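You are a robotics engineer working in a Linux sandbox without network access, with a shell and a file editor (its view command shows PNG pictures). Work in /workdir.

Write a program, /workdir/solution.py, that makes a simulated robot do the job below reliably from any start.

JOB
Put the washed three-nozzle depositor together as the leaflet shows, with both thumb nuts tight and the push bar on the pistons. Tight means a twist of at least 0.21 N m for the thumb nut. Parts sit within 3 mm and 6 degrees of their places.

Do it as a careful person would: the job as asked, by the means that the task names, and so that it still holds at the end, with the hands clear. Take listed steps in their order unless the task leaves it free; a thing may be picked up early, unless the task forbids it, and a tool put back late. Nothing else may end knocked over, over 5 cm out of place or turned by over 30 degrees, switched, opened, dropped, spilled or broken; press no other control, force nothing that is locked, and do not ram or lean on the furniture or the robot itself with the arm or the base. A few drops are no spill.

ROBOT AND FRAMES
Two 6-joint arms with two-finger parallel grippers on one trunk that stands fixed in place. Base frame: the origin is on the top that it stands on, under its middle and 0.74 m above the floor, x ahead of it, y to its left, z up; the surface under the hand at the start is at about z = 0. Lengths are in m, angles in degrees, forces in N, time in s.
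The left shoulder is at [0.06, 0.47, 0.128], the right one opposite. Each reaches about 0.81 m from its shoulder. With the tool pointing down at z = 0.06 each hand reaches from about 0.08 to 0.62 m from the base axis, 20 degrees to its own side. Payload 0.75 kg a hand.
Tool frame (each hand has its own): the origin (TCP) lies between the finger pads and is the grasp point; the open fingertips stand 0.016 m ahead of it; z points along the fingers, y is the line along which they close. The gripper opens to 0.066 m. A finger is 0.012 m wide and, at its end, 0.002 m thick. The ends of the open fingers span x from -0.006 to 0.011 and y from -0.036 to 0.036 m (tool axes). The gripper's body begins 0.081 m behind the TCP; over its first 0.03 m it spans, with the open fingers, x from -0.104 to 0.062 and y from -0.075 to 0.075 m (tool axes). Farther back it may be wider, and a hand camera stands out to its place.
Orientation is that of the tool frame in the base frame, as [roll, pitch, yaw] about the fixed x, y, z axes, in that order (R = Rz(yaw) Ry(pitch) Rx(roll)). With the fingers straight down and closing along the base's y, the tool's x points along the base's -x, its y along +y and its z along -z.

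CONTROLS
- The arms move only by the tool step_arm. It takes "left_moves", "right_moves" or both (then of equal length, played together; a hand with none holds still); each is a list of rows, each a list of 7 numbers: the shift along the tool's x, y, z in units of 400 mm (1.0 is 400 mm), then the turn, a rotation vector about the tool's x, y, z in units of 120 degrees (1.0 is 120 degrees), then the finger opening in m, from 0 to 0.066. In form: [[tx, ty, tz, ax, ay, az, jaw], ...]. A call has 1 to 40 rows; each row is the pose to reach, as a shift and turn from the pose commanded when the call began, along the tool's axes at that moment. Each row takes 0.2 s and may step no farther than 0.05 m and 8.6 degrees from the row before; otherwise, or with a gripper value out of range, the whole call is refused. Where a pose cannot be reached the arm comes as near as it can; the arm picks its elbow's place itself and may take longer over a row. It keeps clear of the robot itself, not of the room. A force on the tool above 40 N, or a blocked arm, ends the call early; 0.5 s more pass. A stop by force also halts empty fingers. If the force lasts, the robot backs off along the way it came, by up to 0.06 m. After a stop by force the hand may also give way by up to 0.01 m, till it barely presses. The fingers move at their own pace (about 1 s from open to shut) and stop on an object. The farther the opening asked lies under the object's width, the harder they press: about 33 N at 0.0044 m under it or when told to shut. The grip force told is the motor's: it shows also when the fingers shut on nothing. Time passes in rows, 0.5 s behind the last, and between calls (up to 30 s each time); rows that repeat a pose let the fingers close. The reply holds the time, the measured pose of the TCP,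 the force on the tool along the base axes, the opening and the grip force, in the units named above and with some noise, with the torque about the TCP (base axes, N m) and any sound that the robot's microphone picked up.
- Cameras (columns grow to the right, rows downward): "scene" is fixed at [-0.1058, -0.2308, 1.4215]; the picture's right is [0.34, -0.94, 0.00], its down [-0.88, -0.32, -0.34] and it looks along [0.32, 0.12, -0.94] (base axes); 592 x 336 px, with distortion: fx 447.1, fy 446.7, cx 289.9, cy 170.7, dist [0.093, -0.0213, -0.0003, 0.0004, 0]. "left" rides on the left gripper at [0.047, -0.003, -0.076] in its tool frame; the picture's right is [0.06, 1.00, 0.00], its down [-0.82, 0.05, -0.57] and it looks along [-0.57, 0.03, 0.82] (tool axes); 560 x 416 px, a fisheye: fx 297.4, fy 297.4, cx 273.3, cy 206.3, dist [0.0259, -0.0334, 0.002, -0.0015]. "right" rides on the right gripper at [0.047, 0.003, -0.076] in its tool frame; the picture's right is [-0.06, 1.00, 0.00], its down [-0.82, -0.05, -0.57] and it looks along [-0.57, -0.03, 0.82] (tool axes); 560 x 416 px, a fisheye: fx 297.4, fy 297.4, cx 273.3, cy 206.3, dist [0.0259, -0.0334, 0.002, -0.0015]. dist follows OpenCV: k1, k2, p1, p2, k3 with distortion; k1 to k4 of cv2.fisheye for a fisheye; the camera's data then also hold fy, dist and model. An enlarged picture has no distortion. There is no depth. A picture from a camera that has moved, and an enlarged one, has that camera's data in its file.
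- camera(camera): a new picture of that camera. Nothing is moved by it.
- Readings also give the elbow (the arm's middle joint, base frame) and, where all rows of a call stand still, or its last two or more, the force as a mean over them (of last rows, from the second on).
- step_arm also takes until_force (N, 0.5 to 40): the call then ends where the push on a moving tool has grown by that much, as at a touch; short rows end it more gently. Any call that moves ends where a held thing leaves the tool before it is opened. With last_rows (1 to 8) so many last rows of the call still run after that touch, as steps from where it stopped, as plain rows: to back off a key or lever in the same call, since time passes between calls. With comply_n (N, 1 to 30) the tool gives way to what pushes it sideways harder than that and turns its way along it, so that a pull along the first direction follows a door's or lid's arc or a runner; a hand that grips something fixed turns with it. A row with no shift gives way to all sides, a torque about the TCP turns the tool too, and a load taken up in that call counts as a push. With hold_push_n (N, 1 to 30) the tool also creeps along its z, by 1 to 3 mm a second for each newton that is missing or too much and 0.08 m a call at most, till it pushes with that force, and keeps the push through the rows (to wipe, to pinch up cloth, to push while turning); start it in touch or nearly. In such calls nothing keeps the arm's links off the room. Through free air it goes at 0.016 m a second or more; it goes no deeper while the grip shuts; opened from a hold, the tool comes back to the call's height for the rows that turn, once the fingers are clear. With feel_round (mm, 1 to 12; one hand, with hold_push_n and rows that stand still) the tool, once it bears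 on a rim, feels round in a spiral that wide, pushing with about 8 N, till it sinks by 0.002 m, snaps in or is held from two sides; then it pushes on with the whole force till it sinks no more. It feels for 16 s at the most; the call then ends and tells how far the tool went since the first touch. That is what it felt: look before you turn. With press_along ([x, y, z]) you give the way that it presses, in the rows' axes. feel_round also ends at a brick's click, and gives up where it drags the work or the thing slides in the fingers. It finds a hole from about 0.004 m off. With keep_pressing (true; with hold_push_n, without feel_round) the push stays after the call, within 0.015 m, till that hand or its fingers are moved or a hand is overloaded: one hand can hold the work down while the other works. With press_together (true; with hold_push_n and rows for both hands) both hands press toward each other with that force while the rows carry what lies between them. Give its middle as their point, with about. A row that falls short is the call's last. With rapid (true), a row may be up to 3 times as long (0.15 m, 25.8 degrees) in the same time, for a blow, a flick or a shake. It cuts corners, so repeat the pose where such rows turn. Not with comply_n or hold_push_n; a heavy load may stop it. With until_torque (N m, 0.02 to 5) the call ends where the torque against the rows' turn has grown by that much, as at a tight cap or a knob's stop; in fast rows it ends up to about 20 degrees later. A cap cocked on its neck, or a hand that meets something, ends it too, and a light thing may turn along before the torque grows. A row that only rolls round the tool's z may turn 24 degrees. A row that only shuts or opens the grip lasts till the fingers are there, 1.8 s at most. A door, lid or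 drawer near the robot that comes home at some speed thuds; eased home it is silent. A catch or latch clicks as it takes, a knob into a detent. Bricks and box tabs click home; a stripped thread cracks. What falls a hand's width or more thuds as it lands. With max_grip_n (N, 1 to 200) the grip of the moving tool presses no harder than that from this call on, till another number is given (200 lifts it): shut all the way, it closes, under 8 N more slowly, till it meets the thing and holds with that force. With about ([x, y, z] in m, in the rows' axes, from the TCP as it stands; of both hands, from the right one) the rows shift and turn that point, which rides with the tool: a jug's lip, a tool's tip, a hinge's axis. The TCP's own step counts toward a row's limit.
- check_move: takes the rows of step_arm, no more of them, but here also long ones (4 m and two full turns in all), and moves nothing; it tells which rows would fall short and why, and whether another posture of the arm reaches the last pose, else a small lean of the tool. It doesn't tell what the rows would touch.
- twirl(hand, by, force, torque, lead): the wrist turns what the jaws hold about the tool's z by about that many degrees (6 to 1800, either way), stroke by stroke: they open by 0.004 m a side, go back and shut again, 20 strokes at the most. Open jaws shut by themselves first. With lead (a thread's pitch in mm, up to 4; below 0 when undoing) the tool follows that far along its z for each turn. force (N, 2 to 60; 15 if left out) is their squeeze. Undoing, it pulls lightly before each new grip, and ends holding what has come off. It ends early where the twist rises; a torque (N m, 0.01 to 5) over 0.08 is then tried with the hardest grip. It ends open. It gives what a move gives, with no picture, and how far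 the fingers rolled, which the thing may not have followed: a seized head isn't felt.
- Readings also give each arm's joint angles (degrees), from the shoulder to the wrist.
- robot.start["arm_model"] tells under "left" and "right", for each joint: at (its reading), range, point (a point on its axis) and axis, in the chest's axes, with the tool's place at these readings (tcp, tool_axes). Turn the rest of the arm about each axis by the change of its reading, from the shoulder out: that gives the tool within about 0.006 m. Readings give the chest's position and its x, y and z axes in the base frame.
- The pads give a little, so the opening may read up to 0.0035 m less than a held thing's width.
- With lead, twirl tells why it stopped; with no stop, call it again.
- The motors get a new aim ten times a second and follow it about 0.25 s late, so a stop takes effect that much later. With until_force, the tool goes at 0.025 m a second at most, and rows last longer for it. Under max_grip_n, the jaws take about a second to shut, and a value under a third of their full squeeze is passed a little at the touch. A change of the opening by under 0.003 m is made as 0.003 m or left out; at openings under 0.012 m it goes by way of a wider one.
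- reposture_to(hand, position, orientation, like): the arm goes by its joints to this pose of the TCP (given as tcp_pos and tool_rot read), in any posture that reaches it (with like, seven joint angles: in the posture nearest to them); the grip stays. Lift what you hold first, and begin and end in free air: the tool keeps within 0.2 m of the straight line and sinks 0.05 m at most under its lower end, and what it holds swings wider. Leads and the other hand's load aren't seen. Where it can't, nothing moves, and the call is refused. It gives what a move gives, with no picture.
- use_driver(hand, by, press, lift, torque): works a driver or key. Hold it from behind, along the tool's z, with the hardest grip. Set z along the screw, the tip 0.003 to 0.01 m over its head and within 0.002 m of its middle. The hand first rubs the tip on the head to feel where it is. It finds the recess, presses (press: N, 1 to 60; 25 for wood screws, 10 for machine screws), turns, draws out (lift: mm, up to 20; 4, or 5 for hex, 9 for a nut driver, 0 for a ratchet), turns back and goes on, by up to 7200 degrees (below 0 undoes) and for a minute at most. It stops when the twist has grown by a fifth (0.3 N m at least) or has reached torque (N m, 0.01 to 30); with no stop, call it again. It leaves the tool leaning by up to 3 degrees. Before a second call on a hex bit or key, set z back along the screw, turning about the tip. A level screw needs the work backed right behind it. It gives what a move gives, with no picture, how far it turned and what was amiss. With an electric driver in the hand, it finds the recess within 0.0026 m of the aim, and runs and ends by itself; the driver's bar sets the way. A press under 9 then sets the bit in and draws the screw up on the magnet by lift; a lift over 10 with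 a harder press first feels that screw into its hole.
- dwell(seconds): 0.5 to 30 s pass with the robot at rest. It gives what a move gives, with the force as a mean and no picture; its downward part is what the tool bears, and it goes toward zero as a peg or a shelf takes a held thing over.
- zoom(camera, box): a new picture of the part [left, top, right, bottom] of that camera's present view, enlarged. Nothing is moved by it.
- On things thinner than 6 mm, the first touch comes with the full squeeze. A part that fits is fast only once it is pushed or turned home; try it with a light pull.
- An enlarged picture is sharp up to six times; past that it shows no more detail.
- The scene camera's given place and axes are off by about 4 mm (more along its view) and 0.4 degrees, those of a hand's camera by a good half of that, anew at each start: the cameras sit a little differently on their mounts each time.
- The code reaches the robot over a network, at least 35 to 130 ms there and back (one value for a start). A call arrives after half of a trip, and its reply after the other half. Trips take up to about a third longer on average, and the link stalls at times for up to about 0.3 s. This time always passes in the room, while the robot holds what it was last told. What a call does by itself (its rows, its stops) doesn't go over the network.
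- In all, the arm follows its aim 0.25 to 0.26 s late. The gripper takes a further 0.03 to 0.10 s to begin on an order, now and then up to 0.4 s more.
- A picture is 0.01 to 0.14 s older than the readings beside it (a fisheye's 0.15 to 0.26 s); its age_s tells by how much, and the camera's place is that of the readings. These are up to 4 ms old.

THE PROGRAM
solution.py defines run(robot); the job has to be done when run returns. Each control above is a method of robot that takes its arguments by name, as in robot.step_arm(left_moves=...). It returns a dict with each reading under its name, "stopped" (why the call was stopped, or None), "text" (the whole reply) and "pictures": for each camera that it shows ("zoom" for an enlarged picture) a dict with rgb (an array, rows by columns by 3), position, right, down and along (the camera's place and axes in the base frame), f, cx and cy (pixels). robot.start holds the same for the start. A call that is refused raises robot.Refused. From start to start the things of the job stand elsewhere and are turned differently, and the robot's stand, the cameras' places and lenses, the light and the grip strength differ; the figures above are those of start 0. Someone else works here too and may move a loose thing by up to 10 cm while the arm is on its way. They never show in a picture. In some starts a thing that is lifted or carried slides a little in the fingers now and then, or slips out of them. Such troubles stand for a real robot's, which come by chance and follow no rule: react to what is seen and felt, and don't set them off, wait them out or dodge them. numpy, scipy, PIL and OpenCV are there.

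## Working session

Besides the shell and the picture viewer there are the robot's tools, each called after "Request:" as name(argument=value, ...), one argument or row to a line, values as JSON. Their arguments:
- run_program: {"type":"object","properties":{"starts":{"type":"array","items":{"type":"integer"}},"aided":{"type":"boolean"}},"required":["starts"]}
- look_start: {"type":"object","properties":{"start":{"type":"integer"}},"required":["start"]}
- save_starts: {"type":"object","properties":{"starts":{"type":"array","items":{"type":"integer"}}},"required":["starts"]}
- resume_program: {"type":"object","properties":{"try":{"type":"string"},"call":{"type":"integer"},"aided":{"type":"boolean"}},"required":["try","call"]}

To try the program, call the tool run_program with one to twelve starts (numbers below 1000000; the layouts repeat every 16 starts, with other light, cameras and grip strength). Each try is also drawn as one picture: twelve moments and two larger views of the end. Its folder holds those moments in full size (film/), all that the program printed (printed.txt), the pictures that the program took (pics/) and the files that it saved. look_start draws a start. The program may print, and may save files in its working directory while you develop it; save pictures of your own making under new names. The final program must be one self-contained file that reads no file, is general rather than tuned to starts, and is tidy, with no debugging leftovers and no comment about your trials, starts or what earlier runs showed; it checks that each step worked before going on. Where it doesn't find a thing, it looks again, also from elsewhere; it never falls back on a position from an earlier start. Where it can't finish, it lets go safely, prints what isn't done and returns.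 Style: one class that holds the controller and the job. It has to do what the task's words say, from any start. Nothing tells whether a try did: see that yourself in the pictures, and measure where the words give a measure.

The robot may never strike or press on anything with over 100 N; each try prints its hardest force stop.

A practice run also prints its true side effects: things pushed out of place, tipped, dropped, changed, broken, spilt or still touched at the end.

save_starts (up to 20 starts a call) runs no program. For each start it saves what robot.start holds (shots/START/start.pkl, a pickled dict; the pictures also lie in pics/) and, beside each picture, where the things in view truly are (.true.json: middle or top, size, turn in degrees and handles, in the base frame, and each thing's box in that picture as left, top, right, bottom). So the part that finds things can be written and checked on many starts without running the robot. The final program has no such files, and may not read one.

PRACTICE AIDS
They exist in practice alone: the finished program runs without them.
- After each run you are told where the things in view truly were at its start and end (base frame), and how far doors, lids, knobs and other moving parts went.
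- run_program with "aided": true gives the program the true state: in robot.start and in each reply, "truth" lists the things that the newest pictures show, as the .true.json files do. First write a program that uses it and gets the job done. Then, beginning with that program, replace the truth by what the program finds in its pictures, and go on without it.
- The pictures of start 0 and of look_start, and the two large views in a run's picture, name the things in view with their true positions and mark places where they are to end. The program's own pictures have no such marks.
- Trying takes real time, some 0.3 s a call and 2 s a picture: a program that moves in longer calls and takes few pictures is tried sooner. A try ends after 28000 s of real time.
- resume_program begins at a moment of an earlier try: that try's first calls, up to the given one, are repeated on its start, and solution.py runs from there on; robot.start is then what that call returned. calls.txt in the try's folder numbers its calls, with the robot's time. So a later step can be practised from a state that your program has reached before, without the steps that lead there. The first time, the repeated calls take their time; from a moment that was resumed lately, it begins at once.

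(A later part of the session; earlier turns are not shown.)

```bash
cd /workdir; cat dev/h_moves.py
```

```text
    # ------------------------------------------------------------ choosing how to move a part

    def place(self, seat):
        return self.where(self.frame) @ seat.pose if seat.on_frame else seat.pose

    def holds(self, thing, T, rise, ignore=(), extra=0.0):
        """For each arm and grip: the cost of holding a part at T, lifting it by rise and backing off, and the tool's pose."""
        grips = GRIPS[thing.form.name]
        tools = T @ spins_of(thing.form)[:, None] @ np.array([grip.tool for grip in grips])
        back = -tools[..., :3, 2] * np.array([grip.back for grip in grips])[:, None]
        out, trapped = np.zeros(3), False
        if thing.form is LUMP or self.overhung(thing.form, T):
            out = way_out(tools)
            way = np.concatenate([np.linspace(out / 3, out, 3), np.linspace(out, out + Z * rise, 8)])
            trapped = self.room_for(thing, poses(T[:3, 3] + way, T[:3, :3])).min(axis=0) < 0
        stages = np.stack([poses(tools[..., :3, 3] + shift, tools[..., :3, :3]) for shift in (0, back / 2, back, out + Z * rise / 2, out + Z * rise)])
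        costs = []
        for arm in self.arms:
            q = self.joints(arm, stages)
            cost = np.maximum(strain(q[0]), 0.5 * strain(q).max(axis=0)) + self.bad_luck(tools)
            cost[(np.abs(q - q[0]).max(axis=(0, -1)) > 0.8) | (tools[..., 2, 2] > 0.1) | trapped] = np.inf
            checked = np.zeros(cost.shape, bool)
            while (due := ~checked & np.isfinite(cost) & (cost <= np.sort(cost, axis=0)[:3].max(axis=0))
                   & ~np.take_along_axis(checked, cost.argmin(axis=0)[None], axis=0)).any():
                room = self.clearance(arm, q[:, due], hand_balls(grips[0].opening / MM), extra, ignore).min(axis=0)
                cost[due] += np.where(room.min(axis=-1) < 0.3, np.inf, 0.4 * ((2.5 - room).clip(0) ** 2).sum(axis=-1))
                checked |= due
            costs.append(cost)
        return np.min(costs, axis=1), tools[np.argmin(costs, axis=1), np.arange(len(grips))]

    def bad_luck(self, tools):
        """A cost for tool poses like those in which something has gone wrong."""
        return sum(np.exp(-(((tools - failed) / (0.7, 0.7, 0.7, 0.04)) ** 2).sum(axis=(-2, -1))) for failed in self.mishaps)

    def overhung(self, form, T):
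        """Whether a part at T lies under the rack or the frame."""
        outline = apply(T, form.corners)
        outline[:, 2] = outline[:, 2].max()
        furniture = [(self.where(other), other.form.solids) for other in self.things if other.form in FURNITURE]
        return outline[0, 2] < 0.05 and blocked(outline.mean(axis=0) + Z, outline, furniture).any()

    def stances(self, thing):
        """The poses that a thing may be said to have: some parts are the same either way up."""
        T, form = self.where(thing), thing.form
        flipped = T @ pose(Z * form.height, turn(X * np.pi))
        if not form.round:
            return [T if T[2, 2] > 0 else flipped]
        return [axial_pose(each[:3, 3], each[:3, 2]) for each in ([T, flipped] if form is BARREL else [T])]

    def room_for(self, thing, T):
        """The least gap between the other things and this one, were it at each of the poses T."""
        return self.room_at(thing, balls_of(thing.form)[:, :3] @ np.swapaxes(T[..., :3, :3], -1, -2) + T[..., None, :3, 3])

    def room_at(self, thing, points):
        others = [(self.where(other), other.form) for other in self.things if thing not in (other, other.parent)]
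        return np.min([gaps(points, *other, 0.06).min(axis=-1) for other in others + [(np.eye(4), MAST), (np.eye(4), BASES)]], axis=0)

    def rests(self, thing, tilts):
        """Free places on the table for a thing: some between the arms, and one near each."""
        spots = np.array(box(np.arange(0.1, 0.5, 0.025), np.arange(-0.45, 0.41, 0.025), (0,)))
        ways = rests_of(thing.form, tilts)
        candidates = poses(spots[:, None] + ways[:, :3, 3], ways[:, :3, :3])
        room = self.room_for(thing, candidates)
        free = room > 0.025
        crowding = 2 * (0.06 - room.max(axis=1)).clip(0)
        reach = np.array([np.linalg.norm((spots - arm.shoulder)[:, :2], axis=1) for arm in self.arms])
        chosen = []
        for rank, count in ((reach.max(axis=0), 5), (abs(reach[0] - 0.36), 1), (abs(reach[1] - 0.36), 1)):
            for _ in range(count):
                taken = (np.linalg.norm(spots[:, None] - spots[chosen], axis=2) < 0.045).any(axis=1)
                chosen.append(np.where(free.any(axis=1) & ~taken, rank + crowding, np.inf).argmin())
        return [Record(pose=T, entry=0.0, safe=np.inf, on_frame=False, cost=1 - T[2, 2]) for T in candidates[chosen][free[chosen]]]

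    def route(self, thing, seat, by_table):
        """The cheapest way to take a thing to its seat, or first to a rest from where it can better be taken there."""
        form, stances = thing.form, self.stances(thing)
        grips = GRIPS[form.name]
        own = np.array([grip.cost for grip in grips])
        picks = [self.holds(thing, stance, 0.04) for stance in stances]
        picking = np.min([cost for cost, _ in picks], axis=0) + own

        def leg(to, cost, tools, later):
            a, k = np.unravel_index((picking + cost).argmin(), cost.shape)
            s = np.argmin([costs[a, k] for costs, _ in picks])
            return Record(cost=(picking + cost)[a, k] + later, thing=thing, arm=self.arms[a], grip=grips[k],
                          stance=stances[s], tool=picks[s][1][a, k], seat=to, end=tools[a, k])

        seating, tools = self.holds(thing, self.place(seat), seat.entry + 0.02, [thing], 2 * MM)
        feet = np.array([inverse(grip.tool @ self.left.mount)[:3, 3] for grip in grips])
        seating += np.where(feet[:, 1] < -1.3 * feet[:, 2], UNSEEN, 0)
        if form is NUT:
            elbows = np.array([self.joints(arm, each)[:, 2] for arm, each in zip(self.arms, tools)])
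            seating += [12 * grip.tilt ** 2 for grip in grips] + (55 * DEG - elbows).clip(0) / (5 * DEG)
        best = leg(seat, seating, tools, 0)
        if by_table and best.cost > picking.min() + seating.min() + RELAY:
            for rest in self.rests(thing, RESTING_TILTS[form]):
                resting, tools = self.holds(thing, rest.pose, 0.04, [thing])
                later = min((resting + own + seating).min(), 30 + 10 * angle(rest.pose[:3, 2], Z))
                best = min(best, leg(rest, resting, tools, later + rest.cost + RELAY), key=lambda way: way.cost)
        return best

    def touches(self, pushed):
        """Tool poses that touch a part with the lower fingertip, or the frame's deck with both, and the ways that they push."""
        T, body = self.where(pushed), FRAME.solids[0] if pushed is self.frame else pushed.form
        if pushed is self.frame:
            heading, tilt, side = np.radians(box(np.add((-90, 90), yaw_of(T) / DEG), range(30, 76, 5), (0, 180))).T
        else:
            heading, tilt, side = np.radians(box(range(0, 360, 10), range(0, 61, 5), (-90, 90))).T
        R, ways = about(Z, heading) @ about(Y, -tilt) @ about(Z, side) @ DOWN, about(Z, heading)[..., 0]
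        middle = apply(T, (body.corners.min(axis=0) + body.corners.max(axis=0)) / 2)
        touch = middle + ways * ((apply(T, body.corners) - middle) @ ways.T).min(axis=0)[:, None]
        tip = R @ (PAD_MIDDLE, 0, TIP) + R[..., 1] * np.sin(side)[:, None] * WIDE_OPEN / 2
        return poses(touch - tip * MM, R), ways

    def push_for(self, thing, pushed):
        """The push, on a part itself or on the frame over it, that gives the part the most headroom."""
        P, best = self.where(pushed), Record(merit=-np.inf)
        column = apply(self.where(thing), Z * thing.form.height / 2) + Z * np.arange(0.02, 0.1, 0.005)[:, None]
        touching, ways = self.touches(pushed)
        moving = [other for other in self.things if pushed in (other, other.parent)]
        least = min(self.room_for(pushed, shifted(P, Z * 0.004)), 0) - 1 * MM
        for arm in self.arms:
            cost = self.bad_luck(touching) + np.zeros(len(ways))
            for back, push in [(0.05, -0.008), (0.025, -0.008)] + [(0, push) for push in np.arange(-0.008, 0.1, 0.004)]:
                tools = poses(touching[:, :3, 3] + push * ways - back * touching[:, :3, 2], touching[:, :3, :3])
                q = self.joints(arm, tools)
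                cost = np.maximum(cost, strain(q))
                k = np.flatnonzero(np.isfinite(cost))
                if not len(k):
                    break
                shift = max(push, 0) * ways[k]
                room = self.clearance(arm, q[k], hand_balls(WIDE_OPEN), ignore=moving if push > -0.006 else [thing]).min(axis=1)
                cost[k[(room < 0.8) | (self.room_for(pushed, poses(P[:3, 3] + shift + Z * 0.004, P[:3, :3])) < least)]] = np.inf
                headroom = self.room_at(thing, column + (shift if pushed is thing else -shift)[:, None])
                merit = 300 * headroom + 30 * push - cost[k]
                if pushed is self.frame:
                    merit -= 0.5 * self.awkwardness(poses(P[:3, 3] + shift, P[:3, :3]))
                if push > 0.01 and merit.max() > best.merit:
                    best = Record(merit=merit.max(), arm=arm, pushed=pushed, touch=touching[k[merit.argmax()]], shift=shift[merit.argmax()])
        return best

    # ------------------------------------------------------------ picking and placing

    def reach_in(self, arm, tool):
        """Bring the fingers to a pose along their own length, having looked where the hand is."""
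        self.travel(arm, self.joints(arm, tool @ pose(-Z * 0.05)))
        self.look(arm, [], tool[:3, 3] + box((-0.1, 0.1), (-0.1, 0.1), (0,)))
        self.steer(arm, tool @ pose(-Z * 0.045), tool)

    def steer(self, arm, *goals):
        for goal in goals:
            if not self.line(arm, goal, step=0.004):
                self.settle(arm, goal, np.zeros(3), 1.5 * MM, 2)

    def push_out(self, thing):
        """Push a part that the fingers can't get round into the open, or the frame off it."""
        by_frame = gaps(apply(self.where(thing), thing.form.corners) + Z * 0.03, self.where(self.frame), FRAME, 0.03).min() < 0.02
        plan = max((self.push_for(thing, pushed) for pushed in [thing] + [self.frame] * int(by_frame)), key=lambda each: each.merit)
        if np.isfinite(plan.merit):
            start, self.tried, plan.arm.jaw = shifted(plan.touch, -0.008 * unit(plan.shift)), [plan.touch], WIDE_OPEN * MM
            self.reach_in(plan.arm, start)
            self.steer(plan.arm, shifted(plan.touch, plan.shift), start, start @ pose(-Z * 0.05))
            self.assume(plan.pushed, shifted(plan.pushed.pose, plan.shift), spread_of((4, 4, 0.1), (0.03, 0.03, 4)))

    def drag_out(self, thing):
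        """Pinch a small part any way round and draw it into the open; False if no hand can."""
        middle = apply(self.where(thing), Z * thing.form.height / 2)
        self.things.remove(thing)
        costs, tools = self.holds(Record(form=LUMP), pose(middle - Z * NUT_MIDDLE), 0.04)
        self.things.append(thing)
        a, k = np.unravel_index(costs.argmin(), costs.shape)
        if not np.isfinite(costs[a, k]):
            return False
        arm, out, self.tried = self.arms[a], shifted(tools[a, k], way_out(tools[a, k])), [tools[a, k]]
        arm.jaw = GRIPS[LUMP.name][k].opening
        self.reach_in(arm, tools[a, k])
        self.grip(arm, 0, 10)
        self.steer(arm, out)
        self.grip(arm, GRIPS[LUMP.name][k].opening)
        self.steer(arm, out @ pose(-Z * 0.05))
        return True

    @staticmethod
    def following(form, old, new, tool):
        """Where a tool pose goes when the part that it holds goes from old to new, a round part without spinning."""
        R = swing(old[:3, 2], new[:3, 2]) @ old[:3, :3] if form.round else new[:3, :3]
        return pose(new[:3, 3], R) @ inverse(old) @ tool

    def pick(self, plan):
        """Take a thing as planned; False if it lies otherwise than the plan has it."""
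        arm, grip, thing = plan.arm, plan.grip, plan.thing
        self.trouble, self.tried = plan.stance[:3, 3], [plan.tool]
        if thing.parent is None:
            self.assume(thing, plan.stance, self.covariance[thing.slot, thing.slot] + self.slacks(thing)[1])
        before, fingers = self.where(thing), hand_balls(grip.opening / MM)
        for back in (grip.back + 0.025, grip.back):
            q = self.joints(arm, plan.tool @ pose(-Z * back))
            if np.isfinite(strain(q)) and self.clearance(arm, q, fingers, 5 * MM).min() > 1:
                break
        arm.jaw = grip.opening
        self.travel(arm, q)
        if not self.look(arm, [thing])[0]:
            self.phantoms.append((before, thing.form))
            raise Setback(f"the {thing.form.name} is no longer where it was")
        goal = self.following(thing.form, before, self.where(thing), plan.tool)
        off = max(np.linalg.norm(apply(goal, grip.pinch) - apply(plan.tool, grip.pinch)) / 0.012, angle(goal[:3, 2], plan.tool[:3, 2]) / (9 * DEG))
        if off > thing.leeway or self.clearance(arm, self.joints(arm, goal), fingers).min() < -0.5:
            thing.leeway += 0.3
            return False
        self.line(arm, goal @ pose(-Z * (grip.back - 0.004)))
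        self.settle(arm, goal @ pose(-Z * (grip.back - 0.004)), grip.pinch, 2.5 * MM)
        if self.line(arm, goal @ pose(-Z * 0.004)) in (None, SHORT) and (inverse(self.where(arm)) @ goal)[2, 3] < 0.013:
            self.settle(arm, goal, grip.pinch, 1.0 * MM)
            self.grip(arm, 0)
        if arm.jaw > 0 or abs(arm.opening - grip.width + 2 * MM) > 4 * MM:
            self.grip(arm, grip.opening)
            self.line(arm, goal @ pose(-Z * grip.back))
            raise Setback(f"the fingers missed the {thing.form.name}")
        arm.held, arm.grasp, thing.grip, thing.stance = thing, arm.opening, grip, plan.stance
        in_hand = squeezed(thing.form, inverse(self.where(arm)) @ self.where(thing), grip)
        self.assume(thing, in_hand, spread_of(0.3, 0.5), arm)
        self.loosen(thing, 2 * self.slacks(thing)[1])
        return True

    def tool_over(self, plan, height):
        """The tool pose, close to the planned one, that holds the part at a height over its seat."""
        form, planned = plan.thing.form, plan.end @ plan.thing.pose
        target = shifted(self.place(plan.seat), Z * height)
        if not form.round and planned[:3, 0] @ target[:3, 0] < 0:
            target = target @ flat_pose(0, 0, np.pi)
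        return self.following(form, planned, target, plan.end)

    def height(self, plan):
        return self.where(plan.thing)[2, 3] - self.place(plan.seat)[2, 3]

    def seat_round(self, thing, share=1.0, margin=0.0):
        """The empty seat that a part is in, up to a share of its entry's height and a margin, if there is one."""
        for seat in self.seats:
            x, y, z = apply(inverse(self.place(seat)), self.where(thing)[:3, 3])
            if seat.form is thing.form and not seat.thing and np.hypot(x, y) < 0.015 and -0.01 < z < share * seat.entry + margin:
                return seat
        return None

    def look_at_seat(self, arm, seat, things=()):
        """Look at a seat, fit the frame by itself or by its plate, and tell whether these things near it are seen."""
        self.trouble = self.place(seat)[:3, 3]
        points = [apply(self.where(thing), thing.form.corners) for thing in things]
        points.append(self.place(seat)[:3, 3] + box((-0.04, 0.04), (-0.04, 0.04), (seat.entry,)))
        marks = [self.frame] + [each.thing for each in self.seats if each.form is PLATE and each.thing] if seat.on_frame else []
        seen = self.look(arm, [*marks, *things], np.vstack(points))
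        if marks and not any(seen[:len(marks)]):
            raise Setback("the frame doesn't show where it was")
        return all(seen[len(marks):])

    def line_up(self, plan):
        """Bring the held part just over its entry, by looking at both."""
        arm, thing, entry = plan.arm, plan.thing, plan.seat.entry
        for height in (entry + 0.007, entry + 0.004):
            if not self.look_at_seat(arm, plan.seat, [thing]) or angle(self.tool_over(plan, 0)[:3, 2], plan.end[:3, 2]) > 25 * DEG:
                raise Setback(f"the {thing.form.name} isn't held as it was taken")
            self.settle(arm, self.tool_over(plan, height), thing.pose[:3, 3], np.array([1, 1, 2.5]) * MM)

    def lower(self, plan):
        """Take the held part down till it bears. Below its entry it is steered only if nothing else keeps it upright."""
        arm, entry, form = plan.arm, plan.seat.entry, plan.thing.form
        stalls, sliding, height = 0, np.inf, self.height(plan)
        while stalls < (1 if height < 2 * MM and form is not BAR else 3) and height > -3 * MM:
            step = np.clip(0.3 * min(height, abs(height - entry)), 3.5 * MM, 10 * MM)
            steered = height > entry or form in (PISTON, BAR)
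            goal = self.tool_over(plan, height - step) if steered else shifted(self.where(arm), -Z * step)
            if self.line(arm, goal, afresh=False):
                break
            stalls, height = (stalls + 1) * (height - self.height(plan) < 0.8 * MM), self.height(plan)
            sliding = min(sliding, arm.force[2])
            if stalls and arm.force[2] > max(sliding, 4) + 8:
                break

    def wiggle(self, arm, radius):
        """Circle the hand twice while it keeps up its push."""
        here, angles = self.where(arm), np.linspace(0, 4 * np.pi, 17)
        radii = radius * np.minimum(angles, angles[::-1]).clip(max=1.5) / 1.5
        path = self.joints(arm, poses(here[:3, 3] + about(Z, angles)[..., 0] * radii[:, None], here[:3, :3]))
        self.play(arm, path[1:] + arm.q - path[0], afresh=False)

    def work_in(self, plan, patience=3):
        """Lower the held part, wiggling it where it stalls; tells whether it is in. The pistons' seals take a firmer push."""
        self.lower(plan)
        idle = 0
        while (stalled_at := self.height(plan)) > plan.seat.safe:
            if idle == patience:
                return False
            self.wiggle(plan.arm, (2 + idle) * MM)
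            if self.height(plan) < stalled_at - 3 * MM or plan.thing.form in (PISTON, BAR) and stalled_at < plan.seat.entry - 5 * MM:
                self.lower(plan)
            idle = (idle + 1) * (self.height(plan) > stalled_at - 3 * MM)
        return True

    def let_go(self, arm):
        """Ease the push, open the hand and back it off from what it held."""
        thing, arm.held = arm.held, None
        self.play(arm, [arm.q])
        self.assume(thing, self.where(thing), spread_of(2, 2))
        self.grip(arm, thing.grip.opening)
        self.line(arm, self.where(arm) @ pose(-Z * thing.grip.back))

    def rise(self, arm, by):
        goal = shifted(self.where(arm), Z * by)
        if not self.line(arm, goal):
            self.settle(arm, goal, np.zeros(3), 8 * MM, 2)

    def lift(self, arm):
        """Raise the held part clear of what it stood on or in."""
        if self.overhung(arm.held.form, self.where(arm.held)):
            self.line(arm, shifted(self.where(arm), way_out(self.where(arm))))
        seat = self.seat_round(arm.held)
        sunk = self.place(seat)[2, 3] + seat.entry - self.where(arm.held)[2, 3] if seat else 0
        self.rise(arm, max(0.04, sunk + 0.02))

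    def carry_over(self, plan):
        """Take the held part to just over its seat, first looking from above the frame whether that is still there."""
        arm, seat = plan.arm, plan.seat
        self.lift(arm)
        self.tried = [plan.end]
        goal, balls = self.tool_over(plan, seat.entry + 0.02), self.bulk(arm)
        top = max(apply(self.where(thing), thing.form.corners)[:, 2].max() for thing in self.things if self.frame in (thing, thing.parent))
        rise = top + 0.01 - (apply(goal, balls[:, :3])[:, 2] - balls[:, 3]).min()
        if seat.on_frame and rise > 0.01:
            self.travel(arm, self.raised(arm, self.joints(arm, goal), goal[2, 3] + rise))
            self.look_at_seat(arm, seat)
        self.travel(arm, self.joints(arm, self.tool_over(plan, seat.entry + 0.02)))
        self.trouble = self.place(seat)[:3, 3]

    def bring(self, plan):
        """Carry the held part to its seat, work it in and let go of it."""
        arm, seat, thing = plan.arm, plan.seat, plan.thing
        away = np.linalg.norm((self.where(thing) - self.place(seat))[:2, 3])
        if seat.on_frame and away < 0.008 and self.height(plan) < max(seat.safe, 0.7 * seat.entry):
            self.line(arm, self.tool_over(plan, self.height(plan) + 2 * MM))
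            self.work_in(plan)
            return self.let_go(arm)
        self.carry_over(plan)
        for attempt in range(5):
            self.line_up(plan)
            if self.work_in(plan, 0 if thing.form is NUT and attempt < 2 else 3):  # Wiggling may tip a nut in the fingers.
                return self.let_go(arm)
            self.rise(arm, seat.entry + 0.015 - self.height(plan))
            self.loosen(self.frame, self.slacks(self.frame)[1])
        raise Setback(f"the {thing.form.name} won't go into its place")

    def check_rest(self, plan):
        """Look whether a part has stayed where it was set down, and shun the same move from now on."""
        self.mishaps.append(plan.end)
        self.assume(plan.thing, plan.seat.pose, spread_of((2.5, 2.5, 0.3), (0.2, 0.2, 2.5)))
        if not self.look(plan.arm, [plan.thing])[0]:
            raise Setback(f"the {plan.thing.form.name} didn't stay where it was put")

    def check_seat(self, seat, thing, arm=None):
        """Look whether a part sits well in its seat, and note it there if so. One that shows from no side is forgotten."""
        form, seat.thing = thing.form, None
        home = shifted(seat.pose, Z * THREAD * (form is NUT))
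        slack = spread_of((3, 3, 1.5) if form is BAR else (0.5, 0.5, 1.5), 1.5 if form in (PISTON, BAR) else 0.7)
        guesses = [(home, slack), (home, slack), (home, 9 * slack)]
        if form is PISTON:  # Its seal holds it at any depth.
            guesses[2:] = [(shifted(home, Z * 0.025), slack + spread_of((0, 0, 16), 0))] * 2
        for guess, arm in itertools.zip_longest(guesses, [arm]):
            self.assume(thing, *guess, self.frame)
            self.loosen(self.frame, self.slacks(self.frame)[0])
            arm = arm or self.stand_over(self.place(seat)[:3, 3], form is PISTON)
            if arm and self.look_at_seat(arm, seat, [thing]):
                break
        else:
            self.phantoms.append((self.where(thing), form))
            self.forget(thing)
            raise Setback(f"the {form.name} doesn't show in its place")
        top = apply(inverse(home) @ thing.pose, Z * form.height) - Z * form.height
        if max(np.linalg.norm(top[:2]), top[2]) < min(2 + 0.5 * seat.tries, 4.5) * MM and angle(thing.pose[:3, 2], Z) < 4 * DEG:
            seat.thing = thing
            if form not in (PISTON, BAR):
                self.assume(thing, home, spread_of((0.4, 0.4, 0.1), (0.1, 0.1, 0.3)), self.frame)
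        return seat.thing is thing
```

```bash
cd /workdir; cat dev/g_core.py
```

```text
# ---------------------------------------------------------------- the controller and the job

MODEL_ERROR = spread_of(0.2, 0.1)
DRIFT = spread_of(1.2, 0.25)
ARM_ERROR = np.diag(np.r_[np.radians([1.3, 1.5, 1.5, 3, 2.5, 2.5, 0, 0.1, 0.15, 0.5, 0.5, 0]) ** 2, np.diag(DRIFT)])
LANDMARKS = LEFT_DRAINER.name, RIGHT_DRAINER.name, FRAME.name
FAINTLY_SEEN, SEEN, WELL_SEEN = 0.26, 0.36, 0.52
EMPTY = 3 * MM
RELAY, UNSEEN = 1.5, 8
SHORT = "out of reach"
OVERLOOK = 0.3
SPOTS = [(x, side * y, 0.02) for side in (1, -1) for x, y in ((0.34, 0.13), (0.48, 0.15), (0.48, 0.38), (0.34, 0.32), (0.2, 0.38), (0.18, 0.13))]

# What goes on the frame, in order: the part, its places along the deck, its height there,
# and how far above that it enters and is safely in.
LEAFLET_STEPS = [(NOZZLE, SEATS, 32, 30, 16), (BARREL, SEATS, DECK, 14, 7.5), (PLATE, (0,), 142, 29, 16), (NUT, STUDS, 150, 21, 11),
                 (PISTON, SEATS, 76, 74, 7), (BAR, (0,), 190, 19, 5)]


class DepositorJob:
    """One Kalman filter holds the errors of the arms and cameras and the poses of all things.

    A thing's pose is kept in its parent's axes: the world's, a tool's or the frame's.
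    """

    def __init__(self, robot):
        self.robot = robot
        self.rng = np.random.default_rng(0)
        self.covariance = np.zeros((0, 0))
        self.nodes, self.things = [], []
        self.left, self.right = self.arms = [self.new_arm(name, robot.start) for name in ("left", "right")]
        self.at_rest = True
        self.frame, self.trouble = None, None
        self.tried, self.mishaps, self.looks, self.phantoms = [], [], [], []
        self.seats = [Record(form=form, pose=pose(np.array([x, 0, z]) * MM), entry=entry * MM, safe=safe * MM, on_frame=True, thing=None, tries=0)
                      for form, places, z, entry, safe in LEAFLET_STEPS for x in places]

    # ------------------------------------------------------------ what is where

    def new_slot(self, covariance):
        start = len(self.covariance)
        self.covariance = np.pad(self.covariance, (0, len(covariance)))
        self.covariance[start:, start:] = covariance
        return slice(start, len(self.covariance))

    def new_node(self, form, T, covariance, parent=None):
        self.nodes.append(Record(slot=self.new_slot(covariance), form=form, pose=T, parent=parent, leeway=1))
        return self.nodes[-1]

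    def new_arm(self, name, start):
        """Its errors are the joints' offsets, their sag under load, and a drift of the tool that is left over."""
        picture = start["pictures"][name]
        arm = Record(name=name, slot=self.new_slot(ARM_ERROR), errors=np.zeros(18),
                     shoulder=np.add(start["chest position"], start["arm_model"][name]["point"][1]),
                     lag=np.zeros(6), jaw=WIDE_OPEN * MM, held=None, parked=False, lens=picture)
        self.read(arm, start)
        arm.q_seen = arm.aim = arm.q
        arm.mount = inverse(linkage(arm.shoulder, arm.q).tool) @ camera_pose(picture)
        arm.camera = self.new_node(None, arm.mount, spread_of(2.5, 0.3), arm)
        arm.hand = self.new_node(hand_shape(WIDE_OPEN), np.eye(4), np.zeros((6, 6)), arm)
        return arm

    def new_thing(self, form, T, covariance):
        self.things.append(self.new_node(form, T, covariance))
        return self.things[-1]

    def assume(self, thing, T, covariance, parent=None):
        """Forget what was known of a thing and take it to be at T in its parent's axes."""
        thing.pose, thing.parent = T, parent
        self.covariance[thing.slot], self.covariance[:, thing.slot] = 0, 0
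        self.covariance[thing.slot, thing.slot] = covariance

    def loosen(self, thing, slack):
        self.covariance[thing.slot, thing.slot] += slack

    def forget(self, thing):
        self.things.remove(thing)
        self.nodes.remove(thing)

    def true_joints(self, arm, q):
        return q + arm.errors[:6] + arm.errors[6:12] * gravity_torques(arm.shoulder, linkage(arm.shoulder, q))

    def joints(self, arm, T):
        """What the joints read when the tool is truly at T."""
        q = joints_for(arm.shoulder, poses(T[..., :3, 3] - arm.errors[12:15], turn(-arm.errors[15:]) @ T[..., :3, :3]))
        beyond = q[..., 2:3] < KINK + 1e-6
        return np.where(beyond, q, 2 * q - self.true_joints(arm, q))

    def located(self, node):
        """The world pose of a tool or a thing, and how it steps with the filter's state."""
        rates = np.zeros((6, len(self.covariance)))
        if hasattr(node, "shoulder"):
            links = linkage(node.shoulder, self.true_joints(node, node.q))
            pivots = np.array([node.shoulder, node.shoulder, links.elbow] + [links.wrist] * 3)
            jacobian = np.vstack([np.cross(links.axes, links.tool[:3, 3] - pivots).T, links.axes.T])
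            rates[:, node.slot] = np.hstack([jacobian, jacobian * gravity_torques(node.shoulder, links), np.eye(6)])
            return nudged(links.tool, node.errors[12:]), rates
        outer, rates = (np.eye(4), rates) if node.parent is None else self.located(node.parent)
        T = outer @ node.pose
        rates = carried(outer[:3, 3], T[:3, 3]) @ rates
        rates[:, node.slot] += np.kron(np.eye(2), outer[:3, :3])
        return T, rates

    def where(self, node):
        return self.located(node)[0]

    def seen_from(self, arm, thing):
        """The camera's pose, the thing's pose, and how the second steps against the first with the state."""
        (camera, camera_rates), (T, rates) = self.located(arm.camera), self.located(thing)
        return camera, T, rates - carried(camera[:3, 3], T[:3, 3]) @ camera_rates

    def absorb(self, arm, thing, found):
        """Update the filter with a fit of the thing in a picture from this arm."""
        in_camera = inverse(self.where(arm.camera)) @ found.seen_at
        damping = np.linalg.inv(np.eye(6) + found.information @ MODEL_ERROR)
        information, pull = damping @ found.information, damping @ found.pull
        total = np.zeros(len(self.covariance))
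        for _ in range(3):
            camera, T, rates = self.seen_from(arm, thing)
            reach = self.covariance @ rates.T
            gain = reach @ np.linalg.inv(np.eye(6) + information @ rates @ reach)
            change = gain @ (pull + information @ (step_between(T, camera @ in_camera) + rates @ total)) - total
            total += change
            for each in self.arms:
                each.errors += change[each.slot]
            for node in self.nodes:
                node.pose = nudged(node.pose, change[node.slot])
        self.covariance -= gain @ information @ reach.T
        self.covariance = (self.covariance + self.covariance.T) / 2

    # ------------------------------------------------------------ looking

    def view(self, arm, points, margin=0.08):
        """An enlarged picture that holds the points, taken once the arm is still."""
        if not self.at_rest:
            self.rest()
        local = apply(inverse(self.where(arm.camera)), points)
        slopes = local[:, :2] / np.maximum(local[:, 2:], 0.02)
        low, high = np.maximum(slopes.min(axis=0), (-1.3, -1.6)), np.minimum(slopes.max(axis=0), (1.3, 0.8))
        box = zoom_box(arm.lens, (low + high) / 2, np.clip((high - low).max() / 2 + margin, max(0.22, 0.06 / local[:, 2].mean()), 1.1))
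        picture = self.robot.zoom(camera=arm.name, box=box)["pictures"]["zoom"]
        view = view_of(picture)
        view.arm, view.q, view.opening = arm, joints_for(arm.shoulder, camera_pose(picture) @ inverse(arm.mount)), arm.opening
        self.recall(view)
        return view

    def recall(self, view):
        """Take the arm to be as it was for the view. The farther it has come, the less is known of its drift."""
        arm = view.arm
        kept = np.exp(-(np.linalg.norm((view.q - arm.q_seen) * (1, 1, 1, 0.5, 0.5, 0.3)) / 0.6) ** 2 - 0.002)
        drift = slice(arm.slot.stop - 6, arm.slot.stop)
        self.covariance[drift] *= kept
        self.covariance[:, drift] *= kept
        self.covariance[drift, drift] += (1 - kept ** 2) * DRIFT
        arm.errors[12:] *= kept
        arm.q = arm.q_seen = view.q
        arm.hand.form = hand_shape(round(view.opening / MM))

    def bodies(self, arm, but=None):
        return [(self.where(node), node.form.solids) for node in self.things + [arm.hand] if node is not but]

    def shows(self, thing, support):
        """Whether a fit is good enough. A loose piston's edges are faint, while an empty barrel looks much like a seated one."""
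        if thing.form is PISTON:
            return support > (WELL_SEEN if thing.parent is self.frame else FAINTLY_SEEN)
        return support > SEEN

    def measure(self, view, arm, thing, slacks=(0,), loose=None):
        """Fit a thing in the view, letting it, or what else is named as loose, be off by each slack in turn till it fits well.

        Gives how well it fits, or None if too little of it is in sight.
        """
        camera, T, rates = self.seen_from(arm, thing)
        best, sights = None, [Record(view=view, camera=camera, bodies=self.bodies(arm, thing))]
        slot = (loose or thing).slot
        for slack in slacks:
            loosened = self.covariance.copy()
            loosened[slot, slot] += slack
            found = fit(sights, T, rates @ loosened @ rates.T + MODEL_ERROR, thing.form, self.rng)
            if found and (best is None or found.support > best[0].support + max(0.06, 7 / found.count)):
                best = found, loosened
            if best and best[0].support > WELL_SEEN:
                break
        if best and self.shows(thing, best[0].support):
            self.covariance = best[1]
            self.absorb(arm, thing, best[0])
        return best and best[0].support

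    def slacks(self, thing):
        """How a thing may have shifted unseen: a little, or a good deal."""
        if thing.parent in self.arms:
            to_origin = carried(thing.grip.pinch, thing.pose[:3, 3])
            slack = to_origin @ spread_of((1, 0.2, 1), (0.4, 1.5, 0.4)) @ to_origin.T
            return 0.25 * slack, 4 * slack, 25 * slack, 100 * slack
        if thing.parent:
            slack = spread_of((0.1, 0.1, 0.3), 0.7) if thing.form is PISTON else spread_of(0.1, 0.1)
        elif thing.form.name in LANDMARKS:
            slack = spread_of((1, 1, 0), (0, 0, 0.5))
        elif angle(thing.pose[:3, 2], Z) < 3 * DEG:
            slack = spread_of((1, 1, 0.3), (0.1, 0.1, 0.5))
        else:
            slack = spread_of((1, 1, 0.4), (0.5, 0.5, 1.2))
        return 0.25 * slack, 4 * slack, 36 * slack

    def look(self, arm, things, points=None):
        """Take a picture of the things and fit them in turn; tells for each whether it was seen."""
        if points is None:
            points = np.vstack([apply(self.where(thing), thing.form.corners) for thing in things])
        view = self.view(arm, points)
        for landmark in self.things:
            if landmark.form.name in LANDMARKS and landmark not in things and landmark.parent is None:
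                self.measure(view, arm, landmark, (0.04 * self.slacks(landmark)[0],))
        for nut in [thing for thing in things if thing.form is NUT and thing.parent is None]:
            self.find_tilt(view, arm, nut)
        return [self.shows(thing, self.measure(view, arm, thing, self.slacks(thing)) or 0) for thing in things]

    # ------------------------------------------------------------ moving

    def read(self, arm, reply):
        R = Rotation.from_euler("xyz", reply[arm.name + "_tool_rot"], degrees=True).as_matrix()
        arm.q = joints_for(arm.shoulder, pose(reply[arm.name + "_tcp_pos"], R))
        arm.opening, arm.force = reply[arm.name + "_width"], np.array(reply[arm.name + "_force"])
        arm.twist = abs(R[:, 2] @ reply[arm.name + "_ft_torque"])

    def take(self, reply):
        for arm in self.arms:
            self.read(arm, reply)
        self.at_rest = False
        return reply["stopped"] or (SHORT if SHORT in reply["text"] else None)

    def rest(self, seconds=0.5):
        self.take(self.robot.dwell(seconds=seconds))
        self.at_rest = True

    def send(self, arm, moves, **options):
        """Command poses given in the axes of the last command; gives why the arm stopped, if it did."""
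        rows = [[*map(float, T[:3, 3] / 0.4), *map(float, turn_vector(T[:3, :3]) / (120 * DEG)), arm.jaw] for T in moves]
        stopped = self.take(self.robot.step_arm(**{arm.name + "_moves": rows}, **options))
        arm.aim = joints_for(arm.shoulder, linkage(arm.shoulder, arm.aim).tool @ moves[-1])
        if stopped:
            arm.aim, arm.lag = arm.q, np.zeros(6)
        if arm.held and arm.grasp - arm.opening > 4 * MM:
            arm.grasp = arm.opening
            raise Setback(f"the {arm.held.form.name} slipped in the hand")
        return stopped

    def play(self, arm, path, afresh=True, **options):
        """Send the joints through the path, each led by its friction.

        Unless it starts afresh, what the command now lies beyond the arm is kept, as a push or a correction.
        """
        aims, lead, before = [arm.aim if afresh else arm.q + arm.lag], arm.lag, arm.q
        for q in path:
            moves = np.abs(q - before) > NO_MOVE
            lead = np.where(moves, np.sign(q - before) * friction_lag(arm.shoulder, q), lead)
            before = np.where(moves, q, before)
            aims += rows_between(arm.shoulder, aims[-1], before + lead)
        for first in range(0, len(aims) - 1, 40):
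            tools = linkage(arm.shoulder, np.array(aims[first:first + 41])).tool
            stopped = self.send(arm, inverse(tools[0]) @ tools[1:], **options)
            if stopped:
                return stopped
        arm.lag = lead
        return None

    def line(self, arm, goal, step=0.008, **options):
        """Move the tool straight to its true goal."""
        start = self.where(arm)
        way = step_between(start, goal)
        count = int(max(np.linalg.norm(way[:3]) / step, np.linalg.norm(way[3:]) / (3 * DEG))) + 1
        path = self.joints(arm, np.array([nudged(start, way * k / count) for k in range(count + 1)]))
        return self.play(arm, (path[1:] + arm.q - path[0]).clip(LOWEST - 4 * DEG, HIGHEST + 4 * DEG), **options)

    def settle(self, arm, goal, point, tolerance, tries=4):
        """Bring a point of the tool to where the goal has it, within a tolerance along each world axis, unless something is in the way."""
        before = np.inf
        for _ in range(tries):
            miss = np.abs(apply(goal, point) - apply(self.where(arm), point))
            if (miss < tolerance).all() or miss.max() > 4 * MM and np.abs(miss - before).max() < 1 * MM:
                return
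            if self.line(arm, goal, afresh=False) not in (None, SHORT):
                return
            before = miss

    def grip(self, arm, opening, force=200):
        arm.jaw = float(opening)
        self.send(arm, [np.eye(4)], max_grip_n=force)

    def clearance(self, arm, q, balls, extra=0.0, ignore=()):
        """For postures q: the gap to the table and to each thing, in units of the gap that should be kept."""
        truly = self.true_joints(arm, q)
        centres, sizes = body_balls(arm.shoulder, truly, balls)
        radius, wanted = sizes[:, 0], sizes[:, 1] + extra
        within = radius + 2.5 * wanted
        as_read = centres + (linkage(arm.shoulder, q).tool - linkage(arm.shoulder, truly).tool)[..., None, :3, 3]
        to_bases = np.minimum(gaps(centres, np.eye(4), BASES, within), gaps(as_read, np.eye(4), KEEP_OUT, within))
        distances = [centres[..., 2], gaps(centres, np.eye(4), MAST, within), np.where(radius < 0.03, to_bases, 1)]
        distances += [(WORK_HIGH - centres[..., :2]).min(axis=-1)]
        distances += [gaps(centres, self.where(thing), thing.form, within) for thing in self.things
                      if thing.parent is not arm and thing not in ignore]
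        return np.stack([((distance - radius) / wanted).min(axis=-1) for distance in distances], axis=-1)

    def raised(self, arm, q, level):
        """The posture with the tool lifted to that level, drawn in where the arm is too short for it."""
        T = linkage(arm.shoulder, q).tool
        if T[2, 3] >= level:
            return q
        T[2, 3] = level
        wrist = T[:3, 3] - T[:3, 2] * WRIST_TO_TOOL - arm.shoulder
        room = np.sqrt(max(0.597 ** 2 - wrist[2] ** 2, 0.01))
        T[:2, 3] -= wrist[:2] * max(0, 1 - room / np.linalg.norm(wrist[:2]))
        return joints_for(arm.shoulder, T).clip(LOWEST, HIGHEST)

    def travel(self, arm, goal):
        """Go to a posture over the top of whatever is in the way, with the other arm parked."""
        for other in self.arms:
            if other is not arm:
                self.park(other)
        self.pass_over(arm, goal)
        arm.parked = False

    def park(self, arm):
        if not arm.parked:
            self.pass_over(arm, self.joints(arm, pose((0.25, 0.96 * arm.shoulder[1], 0.3), DOWN)))
            arm.parked = True

    def bulk(self, arm):
        """The balls of a hand and of what it holds."""
        balls = hand_balls(round(max(arm.opening, arm.jaw) / MM))
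        if not arm.held:
            return balls
        load = balls_of(arm.held.form)
        return np.vstack([balls, np.column_stack([apply(arm.held.pose, load[:, :3]), load[:, 3:]])])

    def lack_of_room(self, arm, corners):
        """By how much the way through these postures comes too close to anything, over 1 if it touches. Its ends may be as tight as they are."""
        way = np.vstack([np.linspace(a, b, 2 + int(np.abs(b - a).max() / DEG)) for a, b in zip(corners, corners[1:])])
        points = linkage(arm.shoulder, way).tool[:, :3, 3]
        from_ends = np.linalg.norm(points - points[[0, -1], None], axis=2, keepdims=True)
        room = self.clearance(arm, way, self.bulk(arm), np.minimum(0.25 * from_ends.min(axis=0), 0.02))
        wanted = np.minimum((room[[0, -1], None].clip(max=1) + from_ends / 0.04).min(axis=0) - 0.1, 1)
        return max((wanted - room + (room < np.minimum(wanted, 0) - 0.1)).max(), 0)

    def pass_over(self, arm, goal):
        """Go to a posture by the lowest free way, if need be round by the open air, where the wrist can roll."""
        best, open_air = None, self.joints(arm, pose((0.32, 0.6 * arm.shoulder[1], 0.33), DOWN))
        detours = [], [np.r_[open_air[:5], q[5]] for q in (arm.q, goal)]
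        for detour, level in itertools.product(detours, (0, 0.1, 0.15, 0.2, 0.25, 0.3, 0.35, 0.4)):
            corners = [arm.q, self.raised(arm, arm.q, level), *detour, self.raised(arm, goal, level), goal]
            lack = self.lack_of_room(arm, corners)
            cost = 2 * lack + level + 0.1 * len(detour)
            if best is None or cost < best[0]:
                best = cost, lack, corners
            if not lack:
                break
        _, lack, corners = best
        path = corners[:1] + [q for a, b in zip(corners, corners[1:]) if np.abs(b - a).max() > 0 for q in eased(a, b, arm.shoulder)]
        if stopped := "there is no room" if lack > 1 else self.play(arm, path[1:]):
            self.back_out(arm, path)
            raise Setback(f"the {arm.name} arm was stopped on its way: {stopped}")
        arm.aim = arm.q + arm.lag

    def back_out(self, arm, path):
        """Return along a path on which the arm was stopped, or draw the hand back if it never got going."""
        if reached := np.abs(np.array(path) - arm.q).max(axis=1).argmin():
            self.play(arm, path[reached::-1])
        else:
            self.line(arm, self.where(arm) @ pose(-Z * 0.05), step=0.02)
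```

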